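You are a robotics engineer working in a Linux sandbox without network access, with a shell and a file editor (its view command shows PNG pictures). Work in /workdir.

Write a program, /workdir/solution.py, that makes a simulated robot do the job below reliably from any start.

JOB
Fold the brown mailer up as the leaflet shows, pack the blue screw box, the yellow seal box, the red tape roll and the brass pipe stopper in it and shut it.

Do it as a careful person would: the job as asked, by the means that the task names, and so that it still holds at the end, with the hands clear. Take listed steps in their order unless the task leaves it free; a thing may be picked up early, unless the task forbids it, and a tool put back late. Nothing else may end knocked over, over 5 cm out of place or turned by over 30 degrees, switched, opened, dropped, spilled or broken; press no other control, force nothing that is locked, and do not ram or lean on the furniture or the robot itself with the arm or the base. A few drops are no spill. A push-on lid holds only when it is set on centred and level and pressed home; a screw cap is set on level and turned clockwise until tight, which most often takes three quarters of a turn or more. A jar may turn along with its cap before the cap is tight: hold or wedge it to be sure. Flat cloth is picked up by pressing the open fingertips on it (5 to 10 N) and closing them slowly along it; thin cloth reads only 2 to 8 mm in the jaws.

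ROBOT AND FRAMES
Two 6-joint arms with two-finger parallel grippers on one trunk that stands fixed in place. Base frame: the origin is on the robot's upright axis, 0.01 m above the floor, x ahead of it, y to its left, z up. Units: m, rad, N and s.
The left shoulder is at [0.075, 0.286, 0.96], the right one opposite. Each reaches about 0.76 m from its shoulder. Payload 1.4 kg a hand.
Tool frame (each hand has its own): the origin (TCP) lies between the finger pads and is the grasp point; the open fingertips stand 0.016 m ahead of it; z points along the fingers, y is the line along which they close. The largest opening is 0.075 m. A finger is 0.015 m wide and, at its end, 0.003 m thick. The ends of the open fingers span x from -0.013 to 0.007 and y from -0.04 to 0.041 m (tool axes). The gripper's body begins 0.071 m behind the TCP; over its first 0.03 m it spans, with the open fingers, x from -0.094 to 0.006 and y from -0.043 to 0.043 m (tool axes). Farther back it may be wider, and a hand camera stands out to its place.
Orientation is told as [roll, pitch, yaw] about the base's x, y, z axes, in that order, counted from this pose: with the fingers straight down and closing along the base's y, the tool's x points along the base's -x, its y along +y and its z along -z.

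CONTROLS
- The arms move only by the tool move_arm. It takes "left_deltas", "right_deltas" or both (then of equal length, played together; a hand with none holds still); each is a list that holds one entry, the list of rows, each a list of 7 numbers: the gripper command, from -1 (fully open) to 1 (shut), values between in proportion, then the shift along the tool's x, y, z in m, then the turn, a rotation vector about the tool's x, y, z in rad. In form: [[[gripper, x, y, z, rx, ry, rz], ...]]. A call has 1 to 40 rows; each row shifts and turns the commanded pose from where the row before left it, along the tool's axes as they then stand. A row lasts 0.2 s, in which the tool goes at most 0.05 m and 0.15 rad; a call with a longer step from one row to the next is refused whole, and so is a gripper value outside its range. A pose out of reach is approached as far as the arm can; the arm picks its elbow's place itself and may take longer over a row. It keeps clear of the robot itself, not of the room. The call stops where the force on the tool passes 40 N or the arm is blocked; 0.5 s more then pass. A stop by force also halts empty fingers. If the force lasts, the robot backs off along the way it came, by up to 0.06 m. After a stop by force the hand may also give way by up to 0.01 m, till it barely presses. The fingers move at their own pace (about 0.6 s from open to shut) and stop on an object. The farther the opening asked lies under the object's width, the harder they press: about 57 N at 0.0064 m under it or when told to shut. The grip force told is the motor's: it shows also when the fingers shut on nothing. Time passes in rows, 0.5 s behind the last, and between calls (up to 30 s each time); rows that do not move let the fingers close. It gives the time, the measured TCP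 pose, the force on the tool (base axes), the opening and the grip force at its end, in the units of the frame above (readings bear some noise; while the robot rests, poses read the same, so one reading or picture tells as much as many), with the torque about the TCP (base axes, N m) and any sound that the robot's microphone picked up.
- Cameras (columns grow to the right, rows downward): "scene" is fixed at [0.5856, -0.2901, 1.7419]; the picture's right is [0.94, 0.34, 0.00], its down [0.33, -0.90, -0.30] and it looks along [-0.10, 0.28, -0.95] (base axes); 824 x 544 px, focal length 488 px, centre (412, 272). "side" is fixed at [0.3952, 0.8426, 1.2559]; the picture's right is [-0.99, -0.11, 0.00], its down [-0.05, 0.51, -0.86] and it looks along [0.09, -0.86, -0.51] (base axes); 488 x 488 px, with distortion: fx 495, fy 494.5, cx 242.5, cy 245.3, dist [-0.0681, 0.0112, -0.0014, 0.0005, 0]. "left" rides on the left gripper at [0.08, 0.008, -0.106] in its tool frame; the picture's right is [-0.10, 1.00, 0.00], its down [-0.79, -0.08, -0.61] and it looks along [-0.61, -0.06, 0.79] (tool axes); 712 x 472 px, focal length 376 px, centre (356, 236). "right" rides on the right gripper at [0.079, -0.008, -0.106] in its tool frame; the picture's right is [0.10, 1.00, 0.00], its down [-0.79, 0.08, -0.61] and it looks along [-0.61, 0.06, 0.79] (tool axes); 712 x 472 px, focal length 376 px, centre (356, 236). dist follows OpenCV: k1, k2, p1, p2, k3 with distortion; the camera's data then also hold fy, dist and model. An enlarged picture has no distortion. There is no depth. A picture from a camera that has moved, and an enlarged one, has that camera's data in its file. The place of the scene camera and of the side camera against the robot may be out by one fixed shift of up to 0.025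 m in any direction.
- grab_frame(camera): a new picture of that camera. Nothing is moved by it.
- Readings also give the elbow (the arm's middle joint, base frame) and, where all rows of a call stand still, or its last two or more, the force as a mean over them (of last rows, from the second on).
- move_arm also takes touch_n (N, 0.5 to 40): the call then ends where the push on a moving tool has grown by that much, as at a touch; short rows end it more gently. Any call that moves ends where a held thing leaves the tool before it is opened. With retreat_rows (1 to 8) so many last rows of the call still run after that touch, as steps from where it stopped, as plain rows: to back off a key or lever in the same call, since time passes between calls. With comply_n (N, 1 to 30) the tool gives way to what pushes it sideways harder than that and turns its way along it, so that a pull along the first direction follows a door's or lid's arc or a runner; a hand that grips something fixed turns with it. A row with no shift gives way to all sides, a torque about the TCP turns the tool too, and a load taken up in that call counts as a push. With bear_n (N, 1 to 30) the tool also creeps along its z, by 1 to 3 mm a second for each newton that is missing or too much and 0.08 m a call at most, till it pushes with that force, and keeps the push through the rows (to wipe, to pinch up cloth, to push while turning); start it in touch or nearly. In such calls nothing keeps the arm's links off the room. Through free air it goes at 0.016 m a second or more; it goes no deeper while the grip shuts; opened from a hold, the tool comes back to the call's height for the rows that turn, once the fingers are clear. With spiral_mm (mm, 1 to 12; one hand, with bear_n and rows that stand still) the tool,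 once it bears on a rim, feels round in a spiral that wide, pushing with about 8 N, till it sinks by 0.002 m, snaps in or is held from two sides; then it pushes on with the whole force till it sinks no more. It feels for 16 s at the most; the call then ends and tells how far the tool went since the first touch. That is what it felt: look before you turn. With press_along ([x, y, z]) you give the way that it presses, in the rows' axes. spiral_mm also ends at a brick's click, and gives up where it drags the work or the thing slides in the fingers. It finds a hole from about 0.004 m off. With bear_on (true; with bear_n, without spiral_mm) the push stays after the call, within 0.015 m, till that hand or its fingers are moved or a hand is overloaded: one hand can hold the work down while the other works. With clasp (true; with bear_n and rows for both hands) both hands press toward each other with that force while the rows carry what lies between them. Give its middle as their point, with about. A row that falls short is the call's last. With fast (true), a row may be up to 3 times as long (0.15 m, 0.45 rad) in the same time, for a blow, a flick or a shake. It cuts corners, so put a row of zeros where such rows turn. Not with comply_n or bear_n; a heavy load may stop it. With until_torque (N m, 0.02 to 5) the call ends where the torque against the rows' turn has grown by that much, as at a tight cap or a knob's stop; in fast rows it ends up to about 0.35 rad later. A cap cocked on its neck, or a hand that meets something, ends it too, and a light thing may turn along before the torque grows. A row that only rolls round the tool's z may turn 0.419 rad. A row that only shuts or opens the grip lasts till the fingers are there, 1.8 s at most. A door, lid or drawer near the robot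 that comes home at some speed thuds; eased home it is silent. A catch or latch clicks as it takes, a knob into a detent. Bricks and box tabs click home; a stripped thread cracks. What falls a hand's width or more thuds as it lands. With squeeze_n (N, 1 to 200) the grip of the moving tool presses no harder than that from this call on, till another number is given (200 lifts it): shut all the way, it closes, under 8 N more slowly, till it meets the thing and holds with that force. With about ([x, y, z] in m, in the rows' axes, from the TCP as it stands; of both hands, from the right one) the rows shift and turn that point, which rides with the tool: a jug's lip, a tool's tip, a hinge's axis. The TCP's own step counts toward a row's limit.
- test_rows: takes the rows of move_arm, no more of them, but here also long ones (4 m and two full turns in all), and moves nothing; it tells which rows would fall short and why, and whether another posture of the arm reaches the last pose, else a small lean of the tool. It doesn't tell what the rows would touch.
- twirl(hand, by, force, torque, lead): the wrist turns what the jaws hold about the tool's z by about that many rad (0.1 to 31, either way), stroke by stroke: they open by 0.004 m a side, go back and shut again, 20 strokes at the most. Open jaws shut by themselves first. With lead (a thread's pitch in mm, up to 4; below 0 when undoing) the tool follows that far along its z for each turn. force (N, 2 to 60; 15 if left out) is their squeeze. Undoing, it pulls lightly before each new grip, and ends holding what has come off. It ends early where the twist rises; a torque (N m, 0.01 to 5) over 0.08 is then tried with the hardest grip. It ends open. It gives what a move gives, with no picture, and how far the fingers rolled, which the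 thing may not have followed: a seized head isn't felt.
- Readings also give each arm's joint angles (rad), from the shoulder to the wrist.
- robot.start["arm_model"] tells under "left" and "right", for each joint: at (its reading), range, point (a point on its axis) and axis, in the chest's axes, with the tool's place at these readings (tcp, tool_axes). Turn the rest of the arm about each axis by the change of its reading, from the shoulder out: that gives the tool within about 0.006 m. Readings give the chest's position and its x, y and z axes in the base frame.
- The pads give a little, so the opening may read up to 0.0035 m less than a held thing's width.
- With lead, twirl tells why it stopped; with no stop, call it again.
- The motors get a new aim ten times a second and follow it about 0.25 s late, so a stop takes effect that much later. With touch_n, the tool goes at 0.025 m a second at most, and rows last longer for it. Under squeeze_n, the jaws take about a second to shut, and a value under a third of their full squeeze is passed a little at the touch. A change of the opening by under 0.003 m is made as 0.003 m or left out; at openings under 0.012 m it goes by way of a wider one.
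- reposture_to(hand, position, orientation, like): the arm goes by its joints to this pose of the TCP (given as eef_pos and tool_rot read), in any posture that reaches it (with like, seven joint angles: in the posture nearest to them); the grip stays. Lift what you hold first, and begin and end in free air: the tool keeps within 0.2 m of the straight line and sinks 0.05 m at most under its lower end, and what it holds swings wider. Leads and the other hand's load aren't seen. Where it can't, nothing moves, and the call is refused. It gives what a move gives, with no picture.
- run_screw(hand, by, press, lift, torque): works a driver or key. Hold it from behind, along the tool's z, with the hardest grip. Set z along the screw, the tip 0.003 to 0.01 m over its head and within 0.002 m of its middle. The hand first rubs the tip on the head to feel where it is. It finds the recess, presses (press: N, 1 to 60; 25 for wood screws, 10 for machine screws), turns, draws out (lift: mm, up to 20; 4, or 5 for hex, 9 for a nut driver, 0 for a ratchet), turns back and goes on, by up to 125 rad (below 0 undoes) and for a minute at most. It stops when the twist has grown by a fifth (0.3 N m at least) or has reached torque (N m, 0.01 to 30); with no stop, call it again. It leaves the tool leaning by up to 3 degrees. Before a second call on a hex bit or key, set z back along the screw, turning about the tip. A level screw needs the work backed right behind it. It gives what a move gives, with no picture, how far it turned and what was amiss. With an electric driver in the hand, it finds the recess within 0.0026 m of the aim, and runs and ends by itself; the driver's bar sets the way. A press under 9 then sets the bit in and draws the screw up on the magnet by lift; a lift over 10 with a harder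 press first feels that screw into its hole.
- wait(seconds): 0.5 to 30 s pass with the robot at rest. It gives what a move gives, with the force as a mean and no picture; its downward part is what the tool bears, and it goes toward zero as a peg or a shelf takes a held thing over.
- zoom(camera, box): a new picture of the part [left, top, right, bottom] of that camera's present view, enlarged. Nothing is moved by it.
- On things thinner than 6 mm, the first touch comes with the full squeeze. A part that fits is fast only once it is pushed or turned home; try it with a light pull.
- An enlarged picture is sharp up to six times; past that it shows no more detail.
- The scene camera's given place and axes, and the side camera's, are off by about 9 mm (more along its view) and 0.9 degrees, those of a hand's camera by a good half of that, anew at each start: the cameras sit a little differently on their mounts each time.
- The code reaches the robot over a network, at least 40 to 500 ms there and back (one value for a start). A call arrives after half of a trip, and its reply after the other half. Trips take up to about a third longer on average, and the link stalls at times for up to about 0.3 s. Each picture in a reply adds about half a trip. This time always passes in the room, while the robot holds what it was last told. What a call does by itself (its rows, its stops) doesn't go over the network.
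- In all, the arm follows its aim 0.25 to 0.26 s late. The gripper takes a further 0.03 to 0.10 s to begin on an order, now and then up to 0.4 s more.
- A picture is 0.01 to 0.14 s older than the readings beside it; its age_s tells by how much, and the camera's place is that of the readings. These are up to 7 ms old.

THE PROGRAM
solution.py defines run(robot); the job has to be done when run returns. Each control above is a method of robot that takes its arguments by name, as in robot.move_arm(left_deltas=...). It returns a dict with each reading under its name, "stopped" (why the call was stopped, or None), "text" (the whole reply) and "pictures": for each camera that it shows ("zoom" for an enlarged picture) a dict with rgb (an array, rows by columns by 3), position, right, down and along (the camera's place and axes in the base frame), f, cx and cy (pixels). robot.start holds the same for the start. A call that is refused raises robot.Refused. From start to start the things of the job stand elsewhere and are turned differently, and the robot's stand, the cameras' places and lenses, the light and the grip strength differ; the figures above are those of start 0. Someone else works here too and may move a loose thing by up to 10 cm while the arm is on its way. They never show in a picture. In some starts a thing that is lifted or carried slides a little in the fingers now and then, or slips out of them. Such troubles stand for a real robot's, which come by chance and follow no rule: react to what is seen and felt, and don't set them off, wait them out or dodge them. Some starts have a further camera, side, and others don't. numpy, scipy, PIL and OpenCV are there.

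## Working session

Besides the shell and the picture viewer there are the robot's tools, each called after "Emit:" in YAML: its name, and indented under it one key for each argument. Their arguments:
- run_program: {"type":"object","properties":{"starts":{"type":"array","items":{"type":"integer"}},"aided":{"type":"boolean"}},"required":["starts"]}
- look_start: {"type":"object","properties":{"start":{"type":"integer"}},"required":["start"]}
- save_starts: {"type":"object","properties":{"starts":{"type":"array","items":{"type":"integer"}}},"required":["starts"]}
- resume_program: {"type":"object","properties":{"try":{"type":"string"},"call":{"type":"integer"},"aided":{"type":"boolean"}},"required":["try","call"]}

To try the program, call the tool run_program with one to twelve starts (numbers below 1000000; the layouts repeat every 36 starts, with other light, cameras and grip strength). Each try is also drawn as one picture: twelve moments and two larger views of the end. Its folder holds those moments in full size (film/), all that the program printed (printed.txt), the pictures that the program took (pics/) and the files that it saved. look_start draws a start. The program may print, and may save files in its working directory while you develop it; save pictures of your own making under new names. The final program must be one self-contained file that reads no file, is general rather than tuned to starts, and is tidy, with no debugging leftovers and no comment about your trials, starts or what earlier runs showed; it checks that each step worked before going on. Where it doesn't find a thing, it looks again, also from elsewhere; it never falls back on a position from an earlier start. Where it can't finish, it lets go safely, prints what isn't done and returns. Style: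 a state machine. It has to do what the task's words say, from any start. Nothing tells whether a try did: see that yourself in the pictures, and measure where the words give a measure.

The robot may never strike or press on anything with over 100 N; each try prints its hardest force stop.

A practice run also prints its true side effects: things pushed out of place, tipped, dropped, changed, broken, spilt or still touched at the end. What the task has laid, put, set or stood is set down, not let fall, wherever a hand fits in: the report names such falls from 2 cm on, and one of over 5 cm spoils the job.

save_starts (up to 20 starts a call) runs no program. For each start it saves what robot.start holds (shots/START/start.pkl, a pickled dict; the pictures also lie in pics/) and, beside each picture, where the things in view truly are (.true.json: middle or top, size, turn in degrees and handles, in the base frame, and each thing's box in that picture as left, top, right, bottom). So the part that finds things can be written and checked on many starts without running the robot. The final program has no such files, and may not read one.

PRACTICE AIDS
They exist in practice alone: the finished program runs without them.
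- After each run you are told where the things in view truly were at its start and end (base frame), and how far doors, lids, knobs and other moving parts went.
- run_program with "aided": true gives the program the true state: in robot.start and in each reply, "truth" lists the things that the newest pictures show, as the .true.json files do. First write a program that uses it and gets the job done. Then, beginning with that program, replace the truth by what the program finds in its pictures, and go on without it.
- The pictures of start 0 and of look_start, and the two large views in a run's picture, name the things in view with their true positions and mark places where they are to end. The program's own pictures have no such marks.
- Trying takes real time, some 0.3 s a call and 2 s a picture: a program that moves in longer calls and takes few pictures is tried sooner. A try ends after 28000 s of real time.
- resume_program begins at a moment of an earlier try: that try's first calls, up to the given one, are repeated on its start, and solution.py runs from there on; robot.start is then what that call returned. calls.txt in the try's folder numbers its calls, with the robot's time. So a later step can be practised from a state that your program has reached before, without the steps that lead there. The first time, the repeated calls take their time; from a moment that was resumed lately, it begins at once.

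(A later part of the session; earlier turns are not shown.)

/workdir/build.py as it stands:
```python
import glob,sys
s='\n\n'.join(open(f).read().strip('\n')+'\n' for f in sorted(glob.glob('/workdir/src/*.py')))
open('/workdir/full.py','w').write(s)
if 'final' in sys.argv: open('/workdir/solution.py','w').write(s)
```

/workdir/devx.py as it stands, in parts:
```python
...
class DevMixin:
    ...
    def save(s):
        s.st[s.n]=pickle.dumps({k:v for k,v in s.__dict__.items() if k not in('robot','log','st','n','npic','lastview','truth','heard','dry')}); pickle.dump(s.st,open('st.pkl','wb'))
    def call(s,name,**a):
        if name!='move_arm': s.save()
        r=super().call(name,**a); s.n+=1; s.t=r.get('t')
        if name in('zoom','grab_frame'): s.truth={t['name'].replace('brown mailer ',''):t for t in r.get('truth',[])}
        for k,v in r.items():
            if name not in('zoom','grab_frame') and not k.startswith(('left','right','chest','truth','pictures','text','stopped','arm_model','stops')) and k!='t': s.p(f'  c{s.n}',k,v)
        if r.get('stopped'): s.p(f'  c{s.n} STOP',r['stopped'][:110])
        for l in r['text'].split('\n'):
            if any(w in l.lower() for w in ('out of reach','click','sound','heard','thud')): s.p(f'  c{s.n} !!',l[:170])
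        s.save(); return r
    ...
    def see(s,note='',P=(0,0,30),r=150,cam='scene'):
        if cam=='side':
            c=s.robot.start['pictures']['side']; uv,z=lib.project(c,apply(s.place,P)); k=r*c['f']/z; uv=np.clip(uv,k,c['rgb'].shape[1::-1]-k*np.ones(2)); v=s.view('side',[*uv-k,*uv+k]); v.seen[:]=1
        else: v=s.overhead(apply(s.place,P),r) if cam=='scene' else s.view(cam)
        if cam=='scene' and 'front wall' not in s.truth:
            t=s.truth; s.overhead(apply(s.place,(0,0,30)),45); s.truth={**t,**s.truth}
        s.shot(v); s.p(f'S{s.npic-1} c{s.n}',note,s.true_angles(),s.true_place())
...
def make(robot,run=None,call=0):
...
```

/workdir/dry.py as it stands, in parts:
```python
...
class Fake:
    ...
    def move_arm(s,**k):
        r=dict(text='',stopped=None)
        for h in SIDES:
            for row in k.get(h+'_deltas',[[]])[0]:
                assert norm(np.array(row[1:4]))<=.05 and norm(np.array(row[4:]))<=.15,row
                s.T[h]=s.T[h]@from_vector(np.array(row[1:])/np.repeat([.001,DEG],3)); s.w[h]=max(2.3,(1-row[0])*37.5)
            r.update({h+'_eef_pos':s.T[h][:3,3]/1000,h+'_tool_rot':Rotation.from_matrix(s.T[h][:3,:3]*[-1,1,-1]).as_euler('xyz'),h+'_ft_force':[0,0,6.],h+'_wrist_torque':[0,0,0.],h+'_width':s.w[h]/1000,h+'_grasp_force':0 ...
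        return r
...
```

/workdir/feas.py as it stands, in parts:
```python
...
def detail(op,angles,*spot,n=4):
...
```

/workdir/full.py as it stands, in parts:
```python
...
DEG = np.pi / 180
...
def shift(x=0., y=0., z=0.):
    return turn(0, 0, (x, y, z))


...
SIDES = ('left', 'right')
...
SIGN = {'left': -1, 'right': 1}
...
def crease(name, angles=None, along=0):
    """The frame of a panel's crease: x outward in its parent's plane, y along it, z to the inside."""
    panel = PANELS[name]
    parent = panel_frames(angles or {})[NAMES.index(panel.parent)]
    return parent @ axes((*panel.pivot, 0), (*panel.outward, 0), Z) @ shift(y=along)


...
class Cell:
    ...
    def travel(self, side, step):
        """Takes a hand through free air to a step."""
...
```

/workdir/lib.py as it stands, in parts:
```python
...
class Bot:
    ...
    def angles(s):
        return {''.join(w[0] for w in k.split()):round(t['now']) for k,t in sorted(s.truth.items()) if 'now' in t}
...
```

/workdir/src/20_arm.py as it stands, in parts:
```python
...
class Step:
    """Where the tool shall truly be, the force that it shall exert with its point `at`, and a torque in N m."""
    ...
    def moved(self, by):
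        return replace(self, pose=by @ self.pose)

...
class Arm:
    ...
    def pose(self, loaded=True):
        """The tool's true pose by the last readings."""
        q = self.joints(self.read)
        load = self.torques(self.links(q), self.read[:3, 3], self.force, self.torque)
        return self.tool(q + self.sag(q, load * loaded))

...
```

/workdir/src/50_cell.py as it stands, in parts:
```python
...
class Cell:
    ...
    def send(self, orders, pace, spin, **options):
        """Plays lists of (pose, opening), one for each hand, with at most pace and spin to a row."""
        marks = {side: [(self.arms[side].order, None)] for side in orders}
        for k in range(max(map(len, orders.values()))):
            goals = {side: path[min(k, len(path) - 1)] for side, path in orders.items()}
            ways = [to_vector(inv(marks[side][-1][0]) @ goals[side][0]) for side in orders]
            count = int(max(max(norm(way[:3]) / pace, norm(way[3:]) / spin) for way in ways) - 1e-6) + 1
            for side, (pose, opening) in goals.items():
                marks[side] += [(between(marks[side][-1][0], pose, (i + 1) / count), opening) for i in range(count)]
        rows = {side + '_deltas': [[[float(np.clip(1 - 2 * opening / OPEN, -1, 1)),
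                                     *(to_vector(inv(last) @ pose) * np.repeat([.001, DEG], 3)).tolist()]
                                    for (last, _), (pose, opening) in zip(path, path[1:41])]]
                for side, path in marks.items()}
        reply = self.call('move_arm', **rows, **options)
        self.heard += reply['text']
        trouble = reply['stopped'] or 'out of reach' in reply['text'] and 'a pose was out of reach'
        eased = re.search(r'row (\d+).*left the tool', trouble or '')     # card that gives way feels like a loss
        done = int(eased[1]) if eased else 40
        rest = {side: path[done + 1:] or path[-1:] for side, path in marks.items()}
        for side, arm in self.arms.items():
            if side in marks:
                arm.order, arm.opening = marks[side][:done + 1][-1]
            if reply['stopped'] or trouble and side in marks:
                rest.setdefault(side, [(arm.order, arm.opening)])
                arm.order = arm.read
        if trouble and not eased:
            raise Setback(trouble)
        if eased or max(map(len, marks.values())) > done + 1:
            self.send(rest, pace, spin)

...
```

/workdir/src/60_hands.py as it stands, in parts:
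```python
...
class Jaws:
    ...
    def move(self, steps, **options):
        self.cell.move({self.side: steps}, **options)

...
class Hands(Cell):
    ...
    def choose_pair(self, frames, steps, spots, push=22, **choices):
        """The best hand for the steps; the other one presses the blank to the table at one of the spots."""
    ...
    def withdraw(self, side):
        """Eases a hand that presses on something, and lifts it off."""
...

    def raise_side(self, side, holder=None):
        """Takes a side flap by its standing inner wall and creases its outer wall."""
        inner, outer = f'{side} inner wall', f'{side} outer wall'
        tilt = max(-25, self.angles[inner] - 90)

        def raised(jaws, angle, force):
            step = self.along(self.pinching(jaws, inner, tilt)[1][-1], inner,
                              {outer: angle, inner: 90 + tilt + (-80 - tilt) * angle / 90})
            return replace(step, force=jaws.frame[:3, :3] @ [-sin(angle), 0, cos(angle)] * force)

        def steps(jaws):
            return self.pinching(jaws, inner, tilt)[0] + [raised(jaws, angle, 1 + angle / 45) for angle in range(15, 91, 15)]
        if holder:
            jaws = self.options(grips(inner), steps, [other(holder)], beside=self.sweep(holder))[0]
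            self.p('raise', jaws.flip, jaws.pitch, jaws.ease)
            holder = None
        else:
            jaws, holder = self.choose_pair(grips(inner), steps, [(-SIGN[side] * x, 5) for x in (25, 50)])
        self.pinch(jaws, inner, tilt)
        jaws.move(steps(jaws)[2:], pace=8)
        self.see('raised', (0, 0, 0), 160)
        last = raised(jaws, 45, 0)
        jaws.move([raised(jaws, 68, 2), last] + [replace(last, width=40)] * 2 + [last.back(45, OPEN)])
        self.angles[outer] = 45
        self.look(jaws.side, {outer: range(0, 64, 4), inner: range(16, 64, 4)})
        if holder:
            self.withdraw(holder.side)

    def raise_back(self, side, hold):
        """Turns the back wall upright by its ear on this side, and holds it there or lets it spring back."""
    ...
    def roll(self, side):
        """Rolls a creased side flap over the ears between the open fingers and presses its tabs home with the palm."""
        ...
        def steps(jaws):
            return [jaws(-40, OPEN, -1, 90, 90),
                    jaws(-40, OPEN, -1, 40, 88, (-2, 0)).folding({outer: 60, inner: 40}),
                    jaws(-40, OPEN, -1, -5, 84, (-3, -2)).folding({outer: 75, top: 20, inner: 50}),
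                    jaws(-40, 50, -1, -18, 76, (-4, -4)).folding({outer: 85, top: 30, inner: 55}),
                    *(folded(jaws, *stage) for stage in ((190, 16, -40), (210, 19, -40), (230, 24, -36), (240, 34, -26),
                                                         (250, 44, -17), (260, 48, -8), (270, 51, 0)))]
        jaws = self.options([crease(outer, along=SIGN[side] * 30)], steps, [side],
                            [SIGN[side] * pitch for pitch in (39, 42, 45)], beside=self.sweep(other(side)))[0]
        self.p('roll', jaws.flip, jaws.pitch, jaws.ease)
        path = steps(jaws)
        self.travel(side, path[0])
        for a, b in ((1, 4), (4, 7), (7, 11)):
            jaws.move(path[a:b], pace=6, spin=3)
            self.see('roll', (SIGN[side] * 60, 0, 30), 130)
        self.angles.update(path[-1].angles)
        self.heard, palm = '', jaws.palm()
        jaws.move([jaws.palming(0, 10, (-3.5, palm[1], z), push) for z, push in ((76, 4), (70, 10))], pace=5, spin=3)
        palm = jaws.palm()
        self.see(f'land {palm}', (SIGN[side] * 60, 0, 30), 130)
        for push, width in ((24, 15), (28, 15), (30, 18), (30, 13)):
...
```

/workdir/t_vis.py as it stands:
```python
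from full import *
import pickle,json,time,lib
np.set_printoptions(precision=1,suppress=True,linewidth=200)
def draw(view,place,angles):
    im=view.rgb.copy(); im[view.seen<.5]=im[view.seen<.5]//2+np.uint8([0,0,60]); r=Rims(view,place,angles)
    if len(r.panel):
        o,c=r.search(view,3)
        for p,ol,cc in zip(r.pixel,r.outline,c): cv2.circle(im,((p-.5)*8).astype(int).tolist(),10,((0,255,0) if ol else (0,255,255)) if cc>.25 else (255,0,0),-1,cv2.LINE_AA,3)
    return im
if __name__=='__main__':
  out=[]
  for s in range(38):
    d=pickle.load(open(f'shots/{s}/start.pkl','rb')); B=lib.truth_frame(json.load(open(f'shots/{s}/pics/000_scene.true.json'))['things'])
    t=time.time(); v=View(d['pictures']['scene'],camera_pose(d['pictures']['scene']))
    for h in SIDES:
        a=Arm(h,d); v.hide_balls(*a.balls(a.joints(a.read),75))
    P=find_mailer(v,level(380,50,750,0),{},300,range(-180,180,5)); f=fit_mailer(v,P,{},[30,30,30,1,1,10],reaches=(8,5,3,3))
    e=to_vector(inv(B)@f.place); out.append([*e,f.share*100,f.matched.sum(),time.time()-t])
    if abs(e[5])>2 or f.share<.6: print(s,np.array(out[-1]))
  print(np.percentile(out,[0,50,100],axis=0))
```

```bash
cd /workdir && sed -i "s/self.heard += reply\['text'\]/self.heard += str(reply.get('heard', ''))/" src/50_cell.py && sed -i "s/r=dict(text='',stopped=None)/r=dict(text='',stopped=None); s.c.heard+='click click'/" dry.py && sed -i "s/('out of reach','click','sound','heard','thud')/('out of reach',)/" devx.py && python3 build.py; python3 dry.py
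```

```text
roll -1 42 0.11688981642411064
== 200
raise 1 -40 0.1941152031546223
== 207
roll 1 -42 0.12899858516141152
== 214
dry ok 214 1
```

Emit:
resume_program:
  try: "047_start33"
  call: 193
  aided: true

```text
start 33: the program ran to its end; ended at 574 s after 42 calls; force stops 1, the hardest at 47 N; side effects: order box right side is still touched; order box right inner is still touched; order box left side is still touched; order box left inner is still touched; order box right roll is still touched; picture: runs/057_start33/film.png
truly, at the start (base frame, m): brown mailer middle [0.355, 0.037, 0.753], turned -67.0 degrees; blue screw box middle [0.567, -0.235, 0.764], turned 122.0 degrees; brown mailer inside top [0.359, 0.039, 0.755], turned -67.0 degrees; yellow seal box middle [0.546, -0.317, 0.764], turned 122.0 degrees; red tape roll middle [0.655, -0.261, 0.764], turned 118.0 degrees; brass pipe stopper middle [0.627, -0.192, 0.766], turned 118.0 degrees; brown mailer front wall middle [0.274, 0.002, 0.753], turned to 0.0 degrees (shut 90.0, open 0.0); brown mailer left front ear middle [0.23, 0.109, 0.753], turned to -0.0 degrees (shut 90.0, open 0.0); brown mailer left outer wall middle [0.306, 0.153, 0.753], turned to -0.0 degrees (shut 90.0, open 0.0); brown mailer left wall top middle [0.292, 0.186, 0.753], turned to 0.0 degrees (shut 90.0, open 0.0); brown mailer right front ear middle [0.32, -0.103, 0.753], turned to -0.0 degrees (shut 90.0, open 0.0); brown mailer back wall middle [0.438, 0.072, 0.753], turned to -0.0 degrees (shut 90.0, open 0.0); brown mailer left inner wall middle [0.279, 0.219, 0.753], turned to 0.0 degrees (shut 90.0, open 0.0); brown mailer left back ear middle [0.391, 0.177, 0.753], turned to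 0.0 degrees (shut 90.0, open 0.0); brown mailer right outer wall middle [0.405, -0.079, 0.753], turned to -0.0 degrees (shut 90.0, open 0.0); brown mailer right inner wall middle [0.432, -0.145, 0.753], turned to 0.0 degrees (shut 90.0, open 0.0)
truly, at the end (base frame, m): brown mailer middle [0.433, 0.102, 0.753], turned -92.0 degrees; blue screw box middle [0.567, -0.235, 0.764], turned 122.0 degrees; brown mailer inside top [0.437, 0.101, 0.755], turned -92.0 degrees; yellow seal box middle [0.546, -0.317, 0.764], turned 122.0 degrees; red tape roll middle [0.655, -0.261, 0.764], turned 118.0 degrees; brass pipe stopper middle [0.627, -0.192, 0.766], turned 118.0 degrees; brown mailer right back ear middle [0.462, 0.011, 0.785], turned to 89.5 degrees (shut 90.0, open 0.0); brown mailer left inner wall middle [0.435, 0.179, 0.788], turned to 65.7 degrees (shut 90.0, open 0.0); brown mailer left outer wall middle [0.435, 0.195, 0.786], turned to 89.1 degrees (shut 90.0, open 0.0); brown mailer left back ear middle [0.467, 0.191, 0.785], turned to 89.4 degrees (shut 90.0, open 0.0); brown mailer right outer wall middle [0.43, 0.008, 0.786], turned to 89.6 degrees (shut 90.0, open 0.0); brown mailer right inner wall middle [0.43, 0.015, 0.787], turned to 91.4 degrees (shut 90.0, open 0.0); brown mailer left wall top middle [0.435, 0.192, 0.818], turned to 96.3 degrees (shut 90.0, open 0.0); brown mailer right wall top middle [0.43, 0.011, 0.819], turned to 89.1 degrees (shut 90.0, open 0.0); brown mailer left front ear middle [0.402, 0.193, 0.786], turned to 89.4 degrees (shut 90.0, open 0.0); brown mailer right front ear middle [0.397, 0.012, 0.786], turned to 89.5 degrees (shut 90.0, open 0.0)
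truly, parts that move: brown mailer front wall turns from 90 (shut) to 0 (open) degrees: 0 at the start, 0 to 91.1 on the way, 86.6 at the end; brown mailer left front ear turns from 90 (shut) to 0 (open) degrees: -0 at the start, -0 to 90 on the way, 89.4 at the end; brown mailer left outer wall turns from 90 (shut) to 0 (open) degrees: -0 at the start, -0 to 90.4 on the way, 89.1 at the end; brown mailer left wall top turns from 90 (shut) to 0 (open) degrees: 0 at the start, 0 to 99 on the way, 96.3 at the end; brown mailer right front ear turns from 90 (shut) to 0 (open) degrees: -0 at the start, -0 to 91 on the way, 89.5 at the end; brown mailer back wall turns from 90 (shut) to 0 (open) degrees: -0 at the start, -0 to 88.4 on the way, 88.3 at the end; brown mailer left inner wall turns from 90 (shut) to 0 (open) degrees: 0 at the start, 0 to 65.7 on the way, 65.7 at the end; brown mailer left back ear turns from 90 (shut) to 0 (open) degrees: 0 at the start, 0 to 90 on the way, 89.4 at the end
```

```bash
cd /workdir && ./lg
```

```text
roll -1 42 0.11688981642411064
 c195 roll in -22.5 -5.2 80.4 out 15.3 47.4 a-41.2 w50.2 F 1 -2 4
S0 c197 roll lbe89 lfe82 rbe94 rfe91 riw50 row90 rwt25 @-0 6 -0 y-1 t0
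 c198 roll in -23.0 1.8 55.8 out 1.6 37.9 a-36.1 w30.4 F 5 -2 6
S1 c200 roll lbe89 lfe82 rbe94 rfe91 riw65 row90 rwt68 @-0 7 -0 y0 t0
  c201 STOP stopped in row 7 (right hand): the held thing left the tool; the commanded pose is now the measured one
 c202 roll in -12.7 4.4 25.0 out -2.1 24.8 a-1.1 w10.6 F 6 -1 9
S2 c204 roll lbe88 lfe82 rbe90 rfe90 riw109 row90 rwt69 @-1 6 -0 y0 t0
  c205 STOP stopped in row 5 (right hand): the held thing left the tool; the commanded pose is now the measured one
 c206 roll in -10.3 4.3 14.9 out -0.8 14.8 a-0.8 w9.5 F 0 -1 18
S3 c208 land [ -4.8 -57.1  71.5] lbe88 lfe82 rbe90 rfe90 riw100 row90 rwt80 @-2 6 -0 y0 t0
  c209 heard click, click
 c209 roll in -11.0 2.0 9.2 out -1.5 9.1 a-0.6 w9.5 F -0 1 26
S4 c211 press [ -5.5 -58.5  66.6] lbe88 lfe82 rbe90 rfe90 riw90 row90 rwt90 @-2 6 -0 y0 t0
 c212 roll in -11.3 2.0 12.1 out -2.6 12.0 a-0.5 w8.7 F 1 -2 18
== 212
raise 1 -20 0.06983469767888742
  c214 travel err 9.6 6.3 2.4 -1.3 3.6 -0.4
 c215 pinch in 26.0 0.3 21.2 out 56.3 7.0 a-25.1 w33.4 F -0 -0 0
 c216 pinch in 20.1 -1.4 39.0 out 22.5 37.9 a-24.9 w2.7 F 1 -1 1
 c217 pinch in 19.4 -0.7 39.1 out 21.5 38.1 a-25.2 w2.3 F -0 -0 1
 c218 raise_side in -30.4 -2.4 121.6 out -28.3 122.5 a23.0 w2.3 F 18 -5 -10
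S5 c220 raised lfe71 liw15 low27 lwt60 rbe90 rfe90 riw90 row90 rwt90 @-10 7 18 y1 t11
 c221 raise_side in -47.9 16.8 140.3 out 26.3 130.3 a-7.7 w74.9 F -1 1 -1
V6 c222 0.59/135 d -7 -2 3 1 low=41/21 liw=41/30 | bw88 liw12 lwt28 rbe90 rfe90 riw92 row90 rwt88
== 222
roll 1 -39 0.13806311866215765
 c224 roll in -21.1 7.2 77.6 out 16.6 44.6 a-41.2 w50.2 F 1 -0 2
S7 c226 roll lbe89 lfe89 liw30 low85 lwt51 rbe90 rfe90 riw92 row90 rwt89 @2 7 -1 y0 t1
 c227 roll in -26.3 2.1 56.2 out -2.9 38.2 a-37.6 w29.6 F 3 1 5
S8 c229 roll lbe90 lfe90 liw35 low90 lwt88 rbe90 rfe90 riw92 row90 rwt89 @5 10 -2 y-2 t0
 c230 roll in -28.3 -5.6 30.3 out -7.9 28.6 a-4.8 w20.5 F 8 9 18
S9 c232 roll lbe90 lfe90 liw61 low90 lwt99 rbe90 rfe90 riw92 row90 rwt89 @7 12 -3 y-4 t0
  c233 STOP stopped in row 7 (left hand): the force on the tool passed its limit at 47 N (the readings are from after the 
 c233 roll in -31.3 -8.6 30.3 out -11.6 28.5 a-5.1 w19.8 F 2 6 13
SETBACK stopped in row 7 (left hand): the force on the tool passed its limit at 47 N (the readings are from after the stop); the commanded pose is now the measured one
S10 c235  lbe89 lfe89 liw66 low89 lwt96 rbe90 rfe90 riw91 row90 rwt89 @9 16 -3 y-5 t0
```

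```bash
cd /workdir
python3 - <<'E'
p='src/60_hands.py'; s=open(p).read()
s=s.replace('''((190, 16, -40), (210, 19, -40), (230, 24, -36), (240, 34, -26),
                                                         (250, 44, -17), (260, 48, -8), (270, 51, 0)))]''','''((190, 16, -40), (210, 20, -38), (225, 32, -22), (237, 47, -3),
                                                         (250, 46, 0), (260, 45, -1), (270, 44, -3)))]''')
s=s.replace('''((1, 4), (4, 7), (7, 11))''','''((1, 4), (4, 8), (8, 11))''')
s=s.replace('''    def raise_side(self''','''    def clinch_ear(self, name):
        """Pushes a front ear on with the edge of one finger and squeezes it flat against the front wall."""
        sign = SIGN[name.split()[0]]

        def steps(jaws):
            return [jaws(0, width, -1, x, z, y=sign * y) for width, x, y, z in (
                (50, -28, 120, 90), (50, -28, 120, 40), (45, -28, 96, 40), (36, -25, 78, 40), (24, -14, 64, 40),
                (0, -2, 58, 40), (0, -2, 58, 40), (0, -2, 58, 40), (24, -14, 64, 42), (40, -25, 80, 44),
                (50, -28, 108, 46), (50, -28, 108, 90))]
        jaws, holder = self.choose_pair([crease('front wall')], steps, [(-sign * x, 5) for x in (45, 90, 125)],
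                                        pitches=(-15, 0, 15), flips=[-sign])
        path = steps(jaws)
        self.travel(jaws.side, path[0])
        jaws.move(path[1:8], pace=8, squeeze=20)
        self.see('clinched', (sign * 60, -40, 30), 130)
        jaws.move(path[8:])
        self.angles[name] = 92
        self.see('after', (sign * 60, -40, 30), 130)
        self.withdraw(holder.side)

    def raise_side(self''')
open(p,'w').write(s)
E
cat > solution.py <<'E'
import sys; sys.path.insert(0,'/workdir')
from devx import *
np.set_printoptions(precision=1,suppress=True)
def run(robot):
    c=make(robot,47,177); c.verbose=1
    try:
        for s in SIDES[::-1]: c.clinch_ear(s+' front ear'); c.p('==',c.n)
        c.verbose=0
        c.raise_back('left',True)
        c.p('==',c.n); c.raise_side('right','left'); c.verbose=1
        c.p('==',c.n); c.roll('right'); c.p('==',c.n)
        l=c.arms['left']; s=Step(l.pose(),40); c.move({'left':[s,s,s.moved(shift(z=80))]})
        c.raise_side('left','right'); c.p('==',c.n)
        c.roll('left'); c.p('==',c.n)
    except Setback as e: c.p('SETBACK',e); c.see()
    c.save()
E
python3 build.py; python3 dry.py
```

```text
SETBACK the hands do not reach the work together
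dry ok 177 0
```

```bash
cd /workdir && python3 - <<'E'
from feas import *
A={'right back ear':90,'left back ear':90,'left inner wall':23,'right inner wall':23,'front wall':87,'left front ear':83,'right front ear':83,'back wall':39}
for s in SIDES: detail(lambda c:c.clinch_ear(s+' front ear'),A,418,105,-90,n=3)
E
```

```text
steps left 1 0 0 -56 0 e0.19 lee 0.19 trunk 119 oth 119 card 93 47 40 41 42 40 40 40 44 45 48 91 q 14 118 49 90 96 14 117 49 90 98
steps left 1 15 0 -56 0 e0.33 lee 0.33 trunk 119 oth 119 card 98 56 43 38 38 37 37 37 40 42 54 93 q 15 120 46 75 87 15 120 45 75 89
steps left 1 -15 0 -56 0 e0.04 lee 0.04 trunk 117 oth 117 card 90 41 41 43 43 40 40 40 45 48 46 90 q 16 113 55 104 105 17 112 56 104 107
pressing right -1 20 125 5 0 e0.17 lee 0.87 trunk 99 oth 26 card 86 10 q 35 87 38 87 -7 44 94 23 87 -7
steps left -1 0 0 -56 0 e0.33 lee 0.33 trunk 91 oth 91 card 93 47 40 41 42 40 40 40 44 45 48 91 q 49 62 69 90 -40 47 66 67 90 -41
steps left -1 15 0 -56 0 e0.66 lee 0.66 trunk 104 oth 104 card 90 41 41 43 43 40 40 40 45 48 46 90 q 37 83 50 80 -43 35 86 49 79 -45
steps right -1 -15 0 -56 0 e-1.23 lee -0.23 trunk 109 oth 109 card 98 56 43 38 38 37 37 37 40 42 54 93 q 24 108 40 77 124 25 106 40 78 125
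pressing right -1 40 -125 5 0 e-0.31 lee 0.17 trunk 62 oth -47 card 59 3 q 66 39 36 98 9 71 48 22 98 9
pressing right -1 40 -125 5 0 e-0.36 lee 0.17 trunk 62 oth -55 card 59 3 q 66 39 36 98 9 71 48 22 98 9
```

```bash
cd /workdir && python3 - <<'E'
p='src/60_hands.py'; s=open(p).read()
s=s.replace('''            return [jaws(0, width, -1, x, z, y=sign * y) for''','''            lead = 22 * np.tan((42 - abs(jaws.pitch)) * DEG)        # of the finger's slanting edge at the ear's top
            return [jaws(0, width, -1, x, z, y=sign * (y + lead)) for''')
s=s.replace("pitches=(-15, 0, 15), flips=[-sign])","pitches=[-sign * pitch for pitch in (5, 15, 25, 35)], flips=[sign])")
open(p,'w').write(s)
E
python3 build.py; python3 dry.py
```

```text
pair right 1 -25 0 -56 0 ease 0.71 | left -1 0 -125 5 0 ease 0.23 |
== 185
pair left -1 15 0 -56 0 ease 0.69 | right 1 0 125 5 0 ease 0.21 |
== 193
choose left 1 43 -90 75 14 ease 0.18
== 199
raise -1 30 0.20175681356645256
== 205
roll -1 45 0.17380846493213803
== 212
raise 1 -30 0.17162243539078523
== 219
roll 1 -45 0.17380846493213767
== 226
dry ok 226 3
```

Emit:
resume_program:
  try: "047_start33"
  call: 177
  aided: true

```text
start 33: the program ran to its end; ended at 585 s after 52 calls; force stops 1, the hardest at 43 N; side effects: order box left back ear is still touched; order box right side is still touched; order box right inner is still touched; picture: runs/058_start33/film.png
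truly, at the start (base frame, m): brown mailer middle [0.355, 0.037, 0.753], turned -67.0 degrees; blue screw box middle [0.567, -0.235, 0.764], turned 122.0 degrees; brown mailer inside top [0.359, 0.039, 0.755], turned -67.0 degrees; yellow seal box middle [0.546, -0.317, 0.764], turned 122.0 degrees; red tape roll middle [0.655, -0.261, 0.764], turned 118.0 degrees; brass pipe stopper middle [0.627, -0.192, 0.766], turned 118.0 degrees; brown mailer front wall middle [0.274, 0.002, 0.753], turned to 0.0 degrees (shut 90.0, open 0.0); brown mailer left front ear middle [0.23, 0.109, 0.753], turned to -0.0 degrees (shut 90.0, open 0.0); brown mailer left outer wall middle [0.306, 0.153, 0.753], turned to -0.0 degrees (shut 90.0, open 0.0); brown mailer left wall top middle [0.292, 0.186, 0.753], turned to 0.0 degrees (shut 90.0, open 0.0); brown mailer right front ear middle [0.32, -0.103, 0.753], turned to -0.0 degrees (shut 90.0, open 0.0); brown mailer back wall middle [0.438, 0.072, 0.753], turned to -0.0 degrees (shut 90.0, open 0.0); brown mailer left inner wall middle [0.279, 0.219, 0.753], turned to 0.0 degrees (shut 90.0, open 0.0); brown mailer left back ear middle [0.391, 0.177, 0.753], turned to 0.0 degrees (shut 90.0, open 0.0); brown mailer right outer wall middle [0.405, -0.079, 0.753], turned to -0.0 degrees (shut 90.0, open 0.0); brown mailer right inner wall middle [0.432, -0.145, 0.753], turned to 0.0 degrees (shut 90.0, open 0.0)
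truly, at the end (base frame, m): brown mailer middle [0.431, 0.107, 0.753], turned -86.0 degrees; blue screw box middle [0.567, -0.235, 0.764], turned 122.0 degrees; brown mailer inside top [0.435, 0.108, 0.755], turned -86.0 degrees; yellow seal box middle [0.546, -0.317, 0.764], turned 122.0 degrees; red tape roll middle [0.655, -0.261, 0.764], turned 118.0 degrees; brass pipe stopper middle [0.627, -0.192, 0.766], turned 118.0 degrees; brown mailer right back ear middle [0.469, 0.02, 0.785], turned to 90.8 degrees (shut 90.0, open 0.0); brown mailer left back ear middle [0.457, 0.2, 0.785], turned to 88.5 degrees (shut 90.0, open 0.0); brown mailer right inner wall middle [0.436, 0.026, 0.791], turned to 119.7 degrees (shut 90.0, open 0.0); brown mailer right outer wall middle [0.437, 0.014, 0.786], turned to 90.1 degrees (shut 90.0, open 0.0); brown mailer right wall top middle [0.437, 0.017, 0.821], turned to 48.8 degrees (shut 90.0, open 0.0); brown mailer left front ear middle [0.384, 0.198, 0.79], turned to 82.4 degrees (shut 90.0, open 0.0); brown mailer left outer wall middle [0.423, 0.233, 0.754], turned to 0.5 degrees (shut 90.0, open 0.0); brown mailer right front ear middle [0.396, 0.015, 0.79], turned to 89.6 degrees (shut 90.0, open 0.0); brown mailer left wall top middle [0.421, 0.269, 0.754], turned to 0.3 degrees (shut 90.0, open 0.0); brown mailer right lid wing middle [0.499, 0.005, 0.873], turned to 0.1 degrees (shut 90.0, open 0.0)
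truly, parts that move: brown mailer front wall turns from 90 (shut) to 0 (open) degrees: 0 at the start, 0 to 146.9 on the way, 72.4 at the end; brown mailer left front ear turns from 90 (shut) to 0 (open) degrees: -0 at the start, -22.7 to 160.2 on the way, 82.4 at the end; brown mailer left outer wall turns from 90 (shut) to 0 (open) degrees: -0 at the start, -0 to 0.5 on the way, 0.5 at the end; brown mailer left wall top turns from 90 (shut) to 0 (open) degrees: 0 at the start, 0 to 0.3 on the way, 0.3 at the end; brown mailer right front ear turns from 90 (shut) to 0 (open) degrees: -0 at the start, -22.7 to 172 on the way, 89.6 at the end; brown mailer back wall turns from 90 (shut) to 0 (open) degrees: -0 at the start, -0 to 89.8 on the way, 88 at the end; brown mailer left inner wall turns from 90 (shut) to 0 (open) degrees: 0 at the start, 0 to 23.3 on the way, 23 at the end; brown mailer left back ear turns from 90 (shut) to 0 (open) degrees: 0 at the start, 0 to 90.7 on the way, 88.5 at the end
```

```bash
cd /workdir && ./lg
```

```text
 c180 land in -28.6 -2.0 9.8 out 31.1 9.8 a-0.0 w59.7 F -0 -0 0
 c181 land in -30.7 2.0 -0.5 out 29.0 -0.6 a-0.1 w59.7 F -1 2 8
 c182 choose_pair in -29.3 0.0 1.9 out 30.4 1.9 a0.0 w59.7 F 1 0 27
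pair right 1 -25 0 -56 0 ease 0.71 | left -1 0 -125 5 0 ease 0.23 |
 c184 clinch_ear in -4.3 68.4 42.5 out 1.8 42.6 a0.7 w6.1 F 1 3 2
S0 c185 clinched fw91 lbe90 lfe82 liw23 rbe92 rfe172 @0 7 -1 y1 t0
 c186 clinch_ear in -28.8 115.2 90.6 out 20.6 90.9 a0.4 w49.4 F -0 1 -0
S1 c187 after fw79 lbe90 lfe82 liw23 rfe90 riw24 @0 7 -2 y1 t0
== 188
 c191 land in -29.3 0.1 9.1 out 30.4 9.2 a0.1 w59.7 F -0 -1 0
 c192 land in -29.2 -0.3 -0.9 out 30.5 -0.7 a0.2 w59.7 F -0 -0 8
 c193 choose_pair in -29.7 2.7 0.9 out 29.6 0.9 a-0.0 w59.3 F -2 2 25
pair left -1 15 0 -56 0 ease 0.69 | right 1 0 125 5 0 ease 0.21 |
 c195 clinch_ear in 6.0 -103.9 46.2 out 14.7 46.5 a1.9 w8.7 F 4 -9 10
S2 c196 clinched fw80 lfe99 liw23 rbe92 rfe90 riw24 @0 6 -2 y1 t0
 c197 clinch_ear in -26.5 -118.8 91.1 out 23.7 91.2 a0.1 w50.2 F 1 0 -1
S3 c199 after lbe90 lfe82 liw23 rbe92 rfe90 riw24 @1 6 -2 y1 t0
== 200
choose left 1 43 -90 75 14 ease 0.18
S4 c206 up bw87 fw72 lbe90 lfe82 liw23 l-3 rbe92 @1 7 -2 y1 t0
== 207
raise -1 30 0.20175681356645256
S5 c214 raised lbe91 lfe82 rfe90 riw12 row90 rwt-2 @0 6 -0 y-0 t1
V6 c216 0.65/187 d 2 2 -2 1 row=44/13 riw=30/46 | bw88 lbe90 lfe82 liw23 riw27
== 216
roll -1 42 0.17599253546717308
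 c218 roll in -22.6 -5.3 80.3 out 15.4 47.4 a-40.9 w50.2 F 1 -1 3
S7 c220 roll lbe90 lfe82 rbe97 rfe92 riw50 row91 rwt26 @-0 6 0 y-1 t0
 c221 roll in -33.5 3.7 40.3 out 1.1 38.5 a-3.0 w34.6 F 8 -6 15
S8 c223 roll lbe90 lfe82 rbe99 rfe93 riw102 row91 rwt39 @-0 6 0 y-1 t0
 c224 roll in -20.5 5.1 40.3 out 0.3 39.1 a-3.5 w20.9 F 4 -7 19
S9 c226 roll lbe90 lfe82 rbe92 rfe90 riw118 row90 rwt39 @-0 6 0 y-1 t0
  c227 STOP stopped in row 10 (right hand): the force on the tool passed its limit at 43 N (the readings are from after th
 c227 roll in -16.7 13.9 36.7 out -2.3 36.7 a-0.2 w14.4 F 4 -4 8
SETBACK stopped in row 10 (right hand): the force on the tool passed its limit at 43 N (the readings are from after the stop); the commanded pose is now the measured one
S10 c229  lbe88 lfe82 rbe91 rfe90 riw120 row90 rwt49 @-3 12 0 y2 t0
```

```bash
cd /workdir
python3 - <<'E'
p='src/60_hands.py'; s=open(p).read()
a=s.index('                (50, -28, 120, 90)'); b=s.index('        jaws, holder = self.choose_pair([crease(\'front wall\')]')
s=s[:a]+'''                (52, -30, 120, 90), (52, -30, 120, 40), (52, -30, 82, 40), (28, -28, 78, 40), (24, -24, 68, 40),
                (14, -14, 58, 40), *[(0, -4, 56, 40)] * 3, (14, -14, 58, 42), (30, -30, 66, 44),
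                (32, -32, 108, 46), (50, -32, 108, 90))]
'''+s[b:]
open(p,'w').write(s)
E
python3 build.py; python3 dry.py | tail -1
```

```text
dry ok 226 3
```

Emit:
resume_program:
  try: "047_start33"
  call: 177
  aided: true

```text
start 33: the program ran to its end; ended at 640 s after 85 calls; force stops 0; side effects: order box right side is still touched; order box right inner is still touched; order box left side is still touched; order box left inner is still touched; order box lid is still touched; order box right roll is still touched; picture: runs/059_start33/film.png
truly, at the start (base frame, m): brown mailer middle [0.355, 0.037, 0.753], turned -67.0 degrees; blue screw box middle [0.567, -0.235, 0.764], turned 122.0 degrees; brown mailer inside top [0.359, 0.039, 0.755], turned -67.0 degrees; yellow seal box middle [0.546, -0.317, 0.764], turned 122.0 degrees; red tape roll middle [0.655, -0.261, 0.764], turned 118.0 degrees; brass pipe stopper middle [0.627, -0.192, 0.766], turned 118.0 degrees; brown mailer front wall middle [0.274, 0.002, 0.753], turned to 0.0 degrees (shut 90.0, open 0.0); brown mailer left front ear middle [0.23, 0.109, 0.753], turned to -0.0 degrees (shut 90.0, open 0.0); brown mailer left outer wall middle [0.306, 0.153, 0.753], turned to -0.0 degrees (shut 90.0, open 0.0); brown mailer left wall top middle [0.292, 0.186, 0.753], turned to 0.0 degrees (shut 90.0, open 0.0); brown mailer right front ear middle [0.32, -0.103, 0.753], turned to -0.0 degrees (shut 90.0, open 0.0); brown mailer back wall middle [0.438, 0.072, 0.753], turned to -0.0 degrees (shut 90.0, open 0.0); brown mailer left inner wall middle [0.279, 0.219, 0.753], turned to 0.0 degrees (shut 90.0, open 0.0); brown mailer left back ear middle [0.391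, 0.177, 0.753], turned to 0.0 degrees (shut 90.0, open 0.0); brown mailer right outer wall middle [0.405, -0.079, 0.753], turned to -0.0 degrees (shut 90.0, open 0.0); brown mailer right inner wall middle [0.432, -0.145, 0.753], turned to 0.0 degrees (shut 90.0, open 0.0)
truly, at the end (base frame, m): brown mailer middle [0.429, 0.103, 0.753], turned -89.0 degrees; blue screw box middle [0.567, -0.235, 0.764], turned 122.0 degrees; brown mailer inside top [0.433, 0.104, 0.755], turned -89.0 degrees; yellow seal box middle [0.546, -0.317, 0.764], turned 122.0 degrees; red tape roll middle [0.655, -0.261, 0.764], turned 118.0 degrees; brass pipe stopper middle [0.627, -0.192, 0.766], turned 118.0 degrees; brown mailer left outer wall middle [0.427, 0.197, 0.786], turned to 90.1 degrees (shut 90.0, open 0.0); brown mailer left inner wall middle [0.427, 0.19, 0.786], turned to 89.0 degrees (shut 90.0, open 0.0); brown mailer right back ear middle [0.463, 0.014, 0.785], turned to 89.5 degrees (shut 90.0, open 0.0); brown mailer right inner wall middle [0.43, 0.017, 0.786], turned to 87.2 degrees (shut 90.0, open 0.0); brown mailer right outer wall middle [0.43, 0.01, 0.786], turned to 89.9 degrees (shut 90.0, open 0.0); brown mailer left back ear middle [0.46, 0.194, 0.785], turned to 89.6 degrees (shut 90.0, open 0.0); brown mailer left front ear middle [0.395, 0.193, 0.785], turned to 89.6 degrees (shut 90.0, open 0.0); brown mailer left wall top middle [0.427, 0.193, 0.818], turned to 91.5 degrees (shut 90.0, open 0.0); brown mailer right wall top middle [0.43, 0.014, 0.818], turned to 93.3 degrees (shut 90.0, open 0.0); brown mailer right front ear middle [0.398, 0.013, 0.785], turned to 89.5 degrees (shut 90.0, open 0.0)
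truly, parts that move: brown mailer front wall turns from 90 (shut) to 0 (open) degrees: 0 at the start, 0 to 91.2 on the way, 86.7 at the end; brown mailer left front ear turns from 90 (shut) to 0 (open) degrees: -0 at the start, -0 to 172 on the way, 89.6 at the end; brown mailer left outer wall turns from 90 (shut) to 0 (open) degrees: -0 at the start, -0 to 90.4 on the way, 90.1 at the end; brown mailer left wall top turns from 90 (shut) to 0 (open) degrees: 0 at the start, -1.5 to 92.6 on the way, 91.5 at the end; brown mailer right front ear turns from 90 (shut) to 0 (open) degrees: -0 at the start, -0 to 168.2 on the way, 89.5 at the end; brown mailer back wall turns from 90 (shut) to 0 (open) degrees: -0 at the start, -0 to 88.1 on the way, 88.1 at the end; brown mailer left inner wall turns from 90 (shut) to 0 (open) degrees: 0 at the start, 0 to 94.2 on the way, 89 at the end; brown mailer left back ear turns from 90 (shut) to 0 (open) degrees: 0 at the start, 0 to 90.6 on the way, 89.6 at the end
```

```bash
cd /workdir && ./lg | grep -v "land in\|choose_pair"
```

```text
pair right 1 -25 0 -56 0 ease 0.71 | left -1 0 -125 5 0 ease 0.23 |
 c184 clinch_ear in -10.9 66.0 41.8 out 1.6 41.9 a0.3 w12.5 F -1 1 0
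S0 c185 clinched fw91 lbe90 lfe82 liw23 rbe92 rfe168 @0 7 -2 y1 t0
 c186 clinch_ear in -33.1 114.3 92.0 out 16.7 92.0 a0.1 w49.8 F -0 -0 -0
S1 c188 after lbe90 lfe82 liw23 rbe92 rfe90 riw24 @0 7 -2 y1 t0
== 189
pair left -1 15 0 -56 0 ease 0.69 | right 1 0 125 5 0 ease 0.20 |
 c196 clinch_ear in -6.2 -68.8 43.3 out 0.3 43.3 a0.3 w6.5 F -1 -1 -0
S2 c197 clinched fw91 lbe90 lfe172 rbe92 rfe90 riw24 @0 7 -1 y1 t0
 c198 clinch_ear in -32.8 -117.3 92.5 out 17.7 92.3 a-0.2 w50.5 F -1 0 -1
S3 c200 after lbe90 lfe90 liw23 rbe92 rfe90 riw24 @0 7 -2 y1 t0
== 201
choose left 1 43 -90 75 14 ease 0.18
S4 c207 up bw87 fw85 lbe89 lfe90 liw23 l-3 rbe92 @2 8 -2 y1 t0
== 208
raise -1 30 0.20175681356645256
S5 c215 raised bw88 lbe90 lfe90 riw12 row90 rwt-2 @1 8 -1 y1 t0
V6 c217 0.80/234 d 2 0 -2 1 row=45/20 riw=29/43 | bw88 lbe90 lfe90 liw23 riw28
== 217
roll -1 39 0.17308272404040081
 c219 roll in -18.3 -3.3 78.9 out 19.8 46.3 a-40.5 w50.2 F 3 -0 5
S7 c221 roll lbe90 lfe90 rbe93 rfe91 riw50 row90 rwt26 @-1 8 -0 y-0 t0
 c222 roll in -34.1 0.5 33.4 out 0.0 31.6 a-2.9 w34.2 F 4 -1 3
S8 c224 roll bw88 lbe90 lfe90 rbe94 rfe91 riw62 row90 rwt84 @-1 8 -0 y-0 t0
 c225 roll in -16.5 2.1 32.2 out -0.2 31.1 a-3.9 w16.3 F 5 -2 10
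S9 c227 roll lbe90 lfe90 rbe92 rfe90 riw92 row90 rwt77 @-1 8 -0 y-0 t0
  c228 heard click, click
  c228 STOP stopped in row 9 (right hand): the held thing left the tool; the commanded pose is now the measured one
 c229 roll in -12.0 7.6 12.7 out -2.9 12.5 a-0.9 w9.1 F -2 2 13
S10 c231 land [ -6.6 -52.2  70.9] lbe88 lfe88 rbe90 rfe90 riw97 row90 rwt83 @-1 9 -0 y2 t0
 c232 roll in -13.2 3.3 6.3 out -3.7 6.3 a0.2 w9.5 F -2 0 29
S11 c234 press [ -8.2 -54.2  66.8] lbe88 lfe88 rbe90 rfe90 riw87 row90 rwt93 @-1 9 -0 y2 t0
 c235 roll in -13.4 5.6 10.1 out -4.7 10.0 a-0.1 w8.7 F -0 -0 21
== 235
raise 1 -20 0.06011866342320786
  c237 travel err 5.3 1.8 1.0 -0.8 2.2 -0.3
 c238 pinch in 27.0 0.3 20.5 out 58.0 6.0 a-24.9 w34.2 F 1 1 1
 c239 pinch in 19.2 -2.2 38.9 out 21.3 37.9 a-25.1 w2.3 F 1 -3 2
 c240 pinch in 17.0 -1.3 39.3 out 19.0 38.3 a-25.3 w2.3 F -0 -1 3
 c241 raise_side in -79.1 -3.0 113.9 out -76.9 114.3 a10.0 w2.3 F 4 -2 -3
S12 c243 raised bw88 liw11 low90 rbe90 rfe90 riw87 row90 rwt93 @-2 8 1 y2 t0
 c244 raise_side in -45.5 15.2 139.8 out 28.7 130.3 a-7.3 w74.9 F 1 -0 1
V13 c245 0.72/148 d -4 -2 0 1 low=44/21 liw=28/41 | bw88 liw27 rbe90 rfe90 riw87 row90 rwt93
== 245
roll 1 -45 0.17085456723532455
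 c247 roll in -17.8 0.6 80.0 out 20.2 47.3 a-40.8 w50.2 F 2 0 4
S14 c249 roll lbe91 lfe91 liw53 low90 lwt16 rbe90 rfe90 riw87 row90 rwt93 @2 10 -1 y0 t0
 c250 roll in -36.3 1.8 30.4 out -2.6 28.1 a-3.9 w33.8 F 2 0 3
S15 c252 roll lbe91 lfe91 liw55 low90 lwt93 rbe90 rfe90 riw87 row90 rwt93 @3 11 -1 y0 t0
 c253 roll in -20.4 0.0 29.1 out -2.6 27.5 a-5.3 w17.9 F 5 8 16
S16 c255 roll lbe89 lfe89 liw82 low89 lwt85 rbe90 rfe90 riw87 row90 rwt93 @3 11 -1 y0 t0
 c256 roll in -20.4 -5.0 26.3 out -4.5 25.6 a-2.6 w16.0 F 3 17 31
S17 c258 land [-9.6 60.4 77.7] lbe90 lfe90 liw94 low90 lwt76 rbe90 rfe90 riw87 row90 rwt93 @4 14 -1 y-2 t0
  c259 heard click, click
 c259 roll in -13.2 8.3 11.5 out -3.3 11.6 a0.8 w9.9 F 1 -2 17
S18 c261 press [-7.8 69.3 68.4] lbe90 lfe90 liw89 low90 lwt92 rbe90 rfe90 riw87 row90 rwt93 @4 13 -1 y-1 t0
 c262 roll in -10.4 9.1 11.2 out -2.0 11.3 a0.6 w8.4 F 1 -2 4
== 262
```

```bash
cd /workdir
head -14 runs/047_start33/log.txt | cut -c1-170; grep -n "bend\|iron\|turned" runs/046_start33/log.txt | cut -c1-150
```

```text
== front wall 129
choose left -1 40 35 -56 0 ease 0.13
 c132 pinch in 20.4 1.4 16.9 out 66.6 7.3 a-11.7 w47.1 F 1 -1 1
 c133 pinch in 4.6 1.6 48.5 out 7.9 47.7 a-13.6 w3.4 F 0 -1 6
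 c134 pinch in 5.1 2.1 49.3 out 7.7 48.6 a-13.8 w2.7 F 0 -1 6
 c135 bend in -45.9 3.2 29.3 out -44.0 32.6 a59.7 w3.8 F 0 -3 11
turned 150 -12.0
 c136 bend in -67.0 1.3 19.4 out -36.7 24.9 a10.4 w30.8 F 0 -3 21
S0 c137 iron fw147 lbe90 lfe-23 rbe92 rfe-23 riw24
 c138 bend in -37.3 1.7 92.2 out 37.6 92.6 a0.3 w74.9 F -1 1 -0
V1 c139 0.81/122 d -6 21 0 1 fw=85/20 | fw85 lbe90 lfe-8 rbe92 rfe-8 riw24
== 139
choose left 1 39 -90 80 0 ease 0.12
S2 c144 up bw90 fw84 lbe89 lfe-8 liw23 l-2 rbe92
32: c114 bend in -32.1 -0.5 32.7 out -30.6 33.9 a39.5 w1.9 F -3 1 8
33: c115 bend in -76.2 7.6 4.1 out -45.9 7.4 a6.2 w30.4 F -3 -0 0
34:S12 c116 iron fw22 lbe171 liw23 rbe16
35: c117 bend in -39.3 0.5 78.9 out 35.6 79.2 a0.2 w74.9 F -1 0 -1
42: c125 bend in -32.9 1.9 37.4 out -31.4 38.7 a40.0 w1.9 F -2 -3 8
43: c126 bend in -67.0 -9.2 4.4 out -37.4 8.9 a8.5 w30.0 F 2 -1 4
44:S14 c127 iron fw22 lbe90 rbe170 riw24
45: c128 bend in -36.3 1.9 81.5 out 38.6 81.5 a0.0 w74.9 F -0 2 -1
52: c135 bend in -30.1 -0.3 32.5 out -28.0 34.3 a39.5 w2.7 F 0 -2 6
53: c136 bend in -67.1 0.1 12.7 out -36.7 17.7 a9.3 w30.8 F 2 2 16
54:S16 c137 iron fw141 lbe90 lfe-9 rbe92 rfe-9 riw24
55: c138 bend in -35.7 1.0 88.9 out 39.2 89.3 a0.3 w74.9 F 0 -1 1
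```

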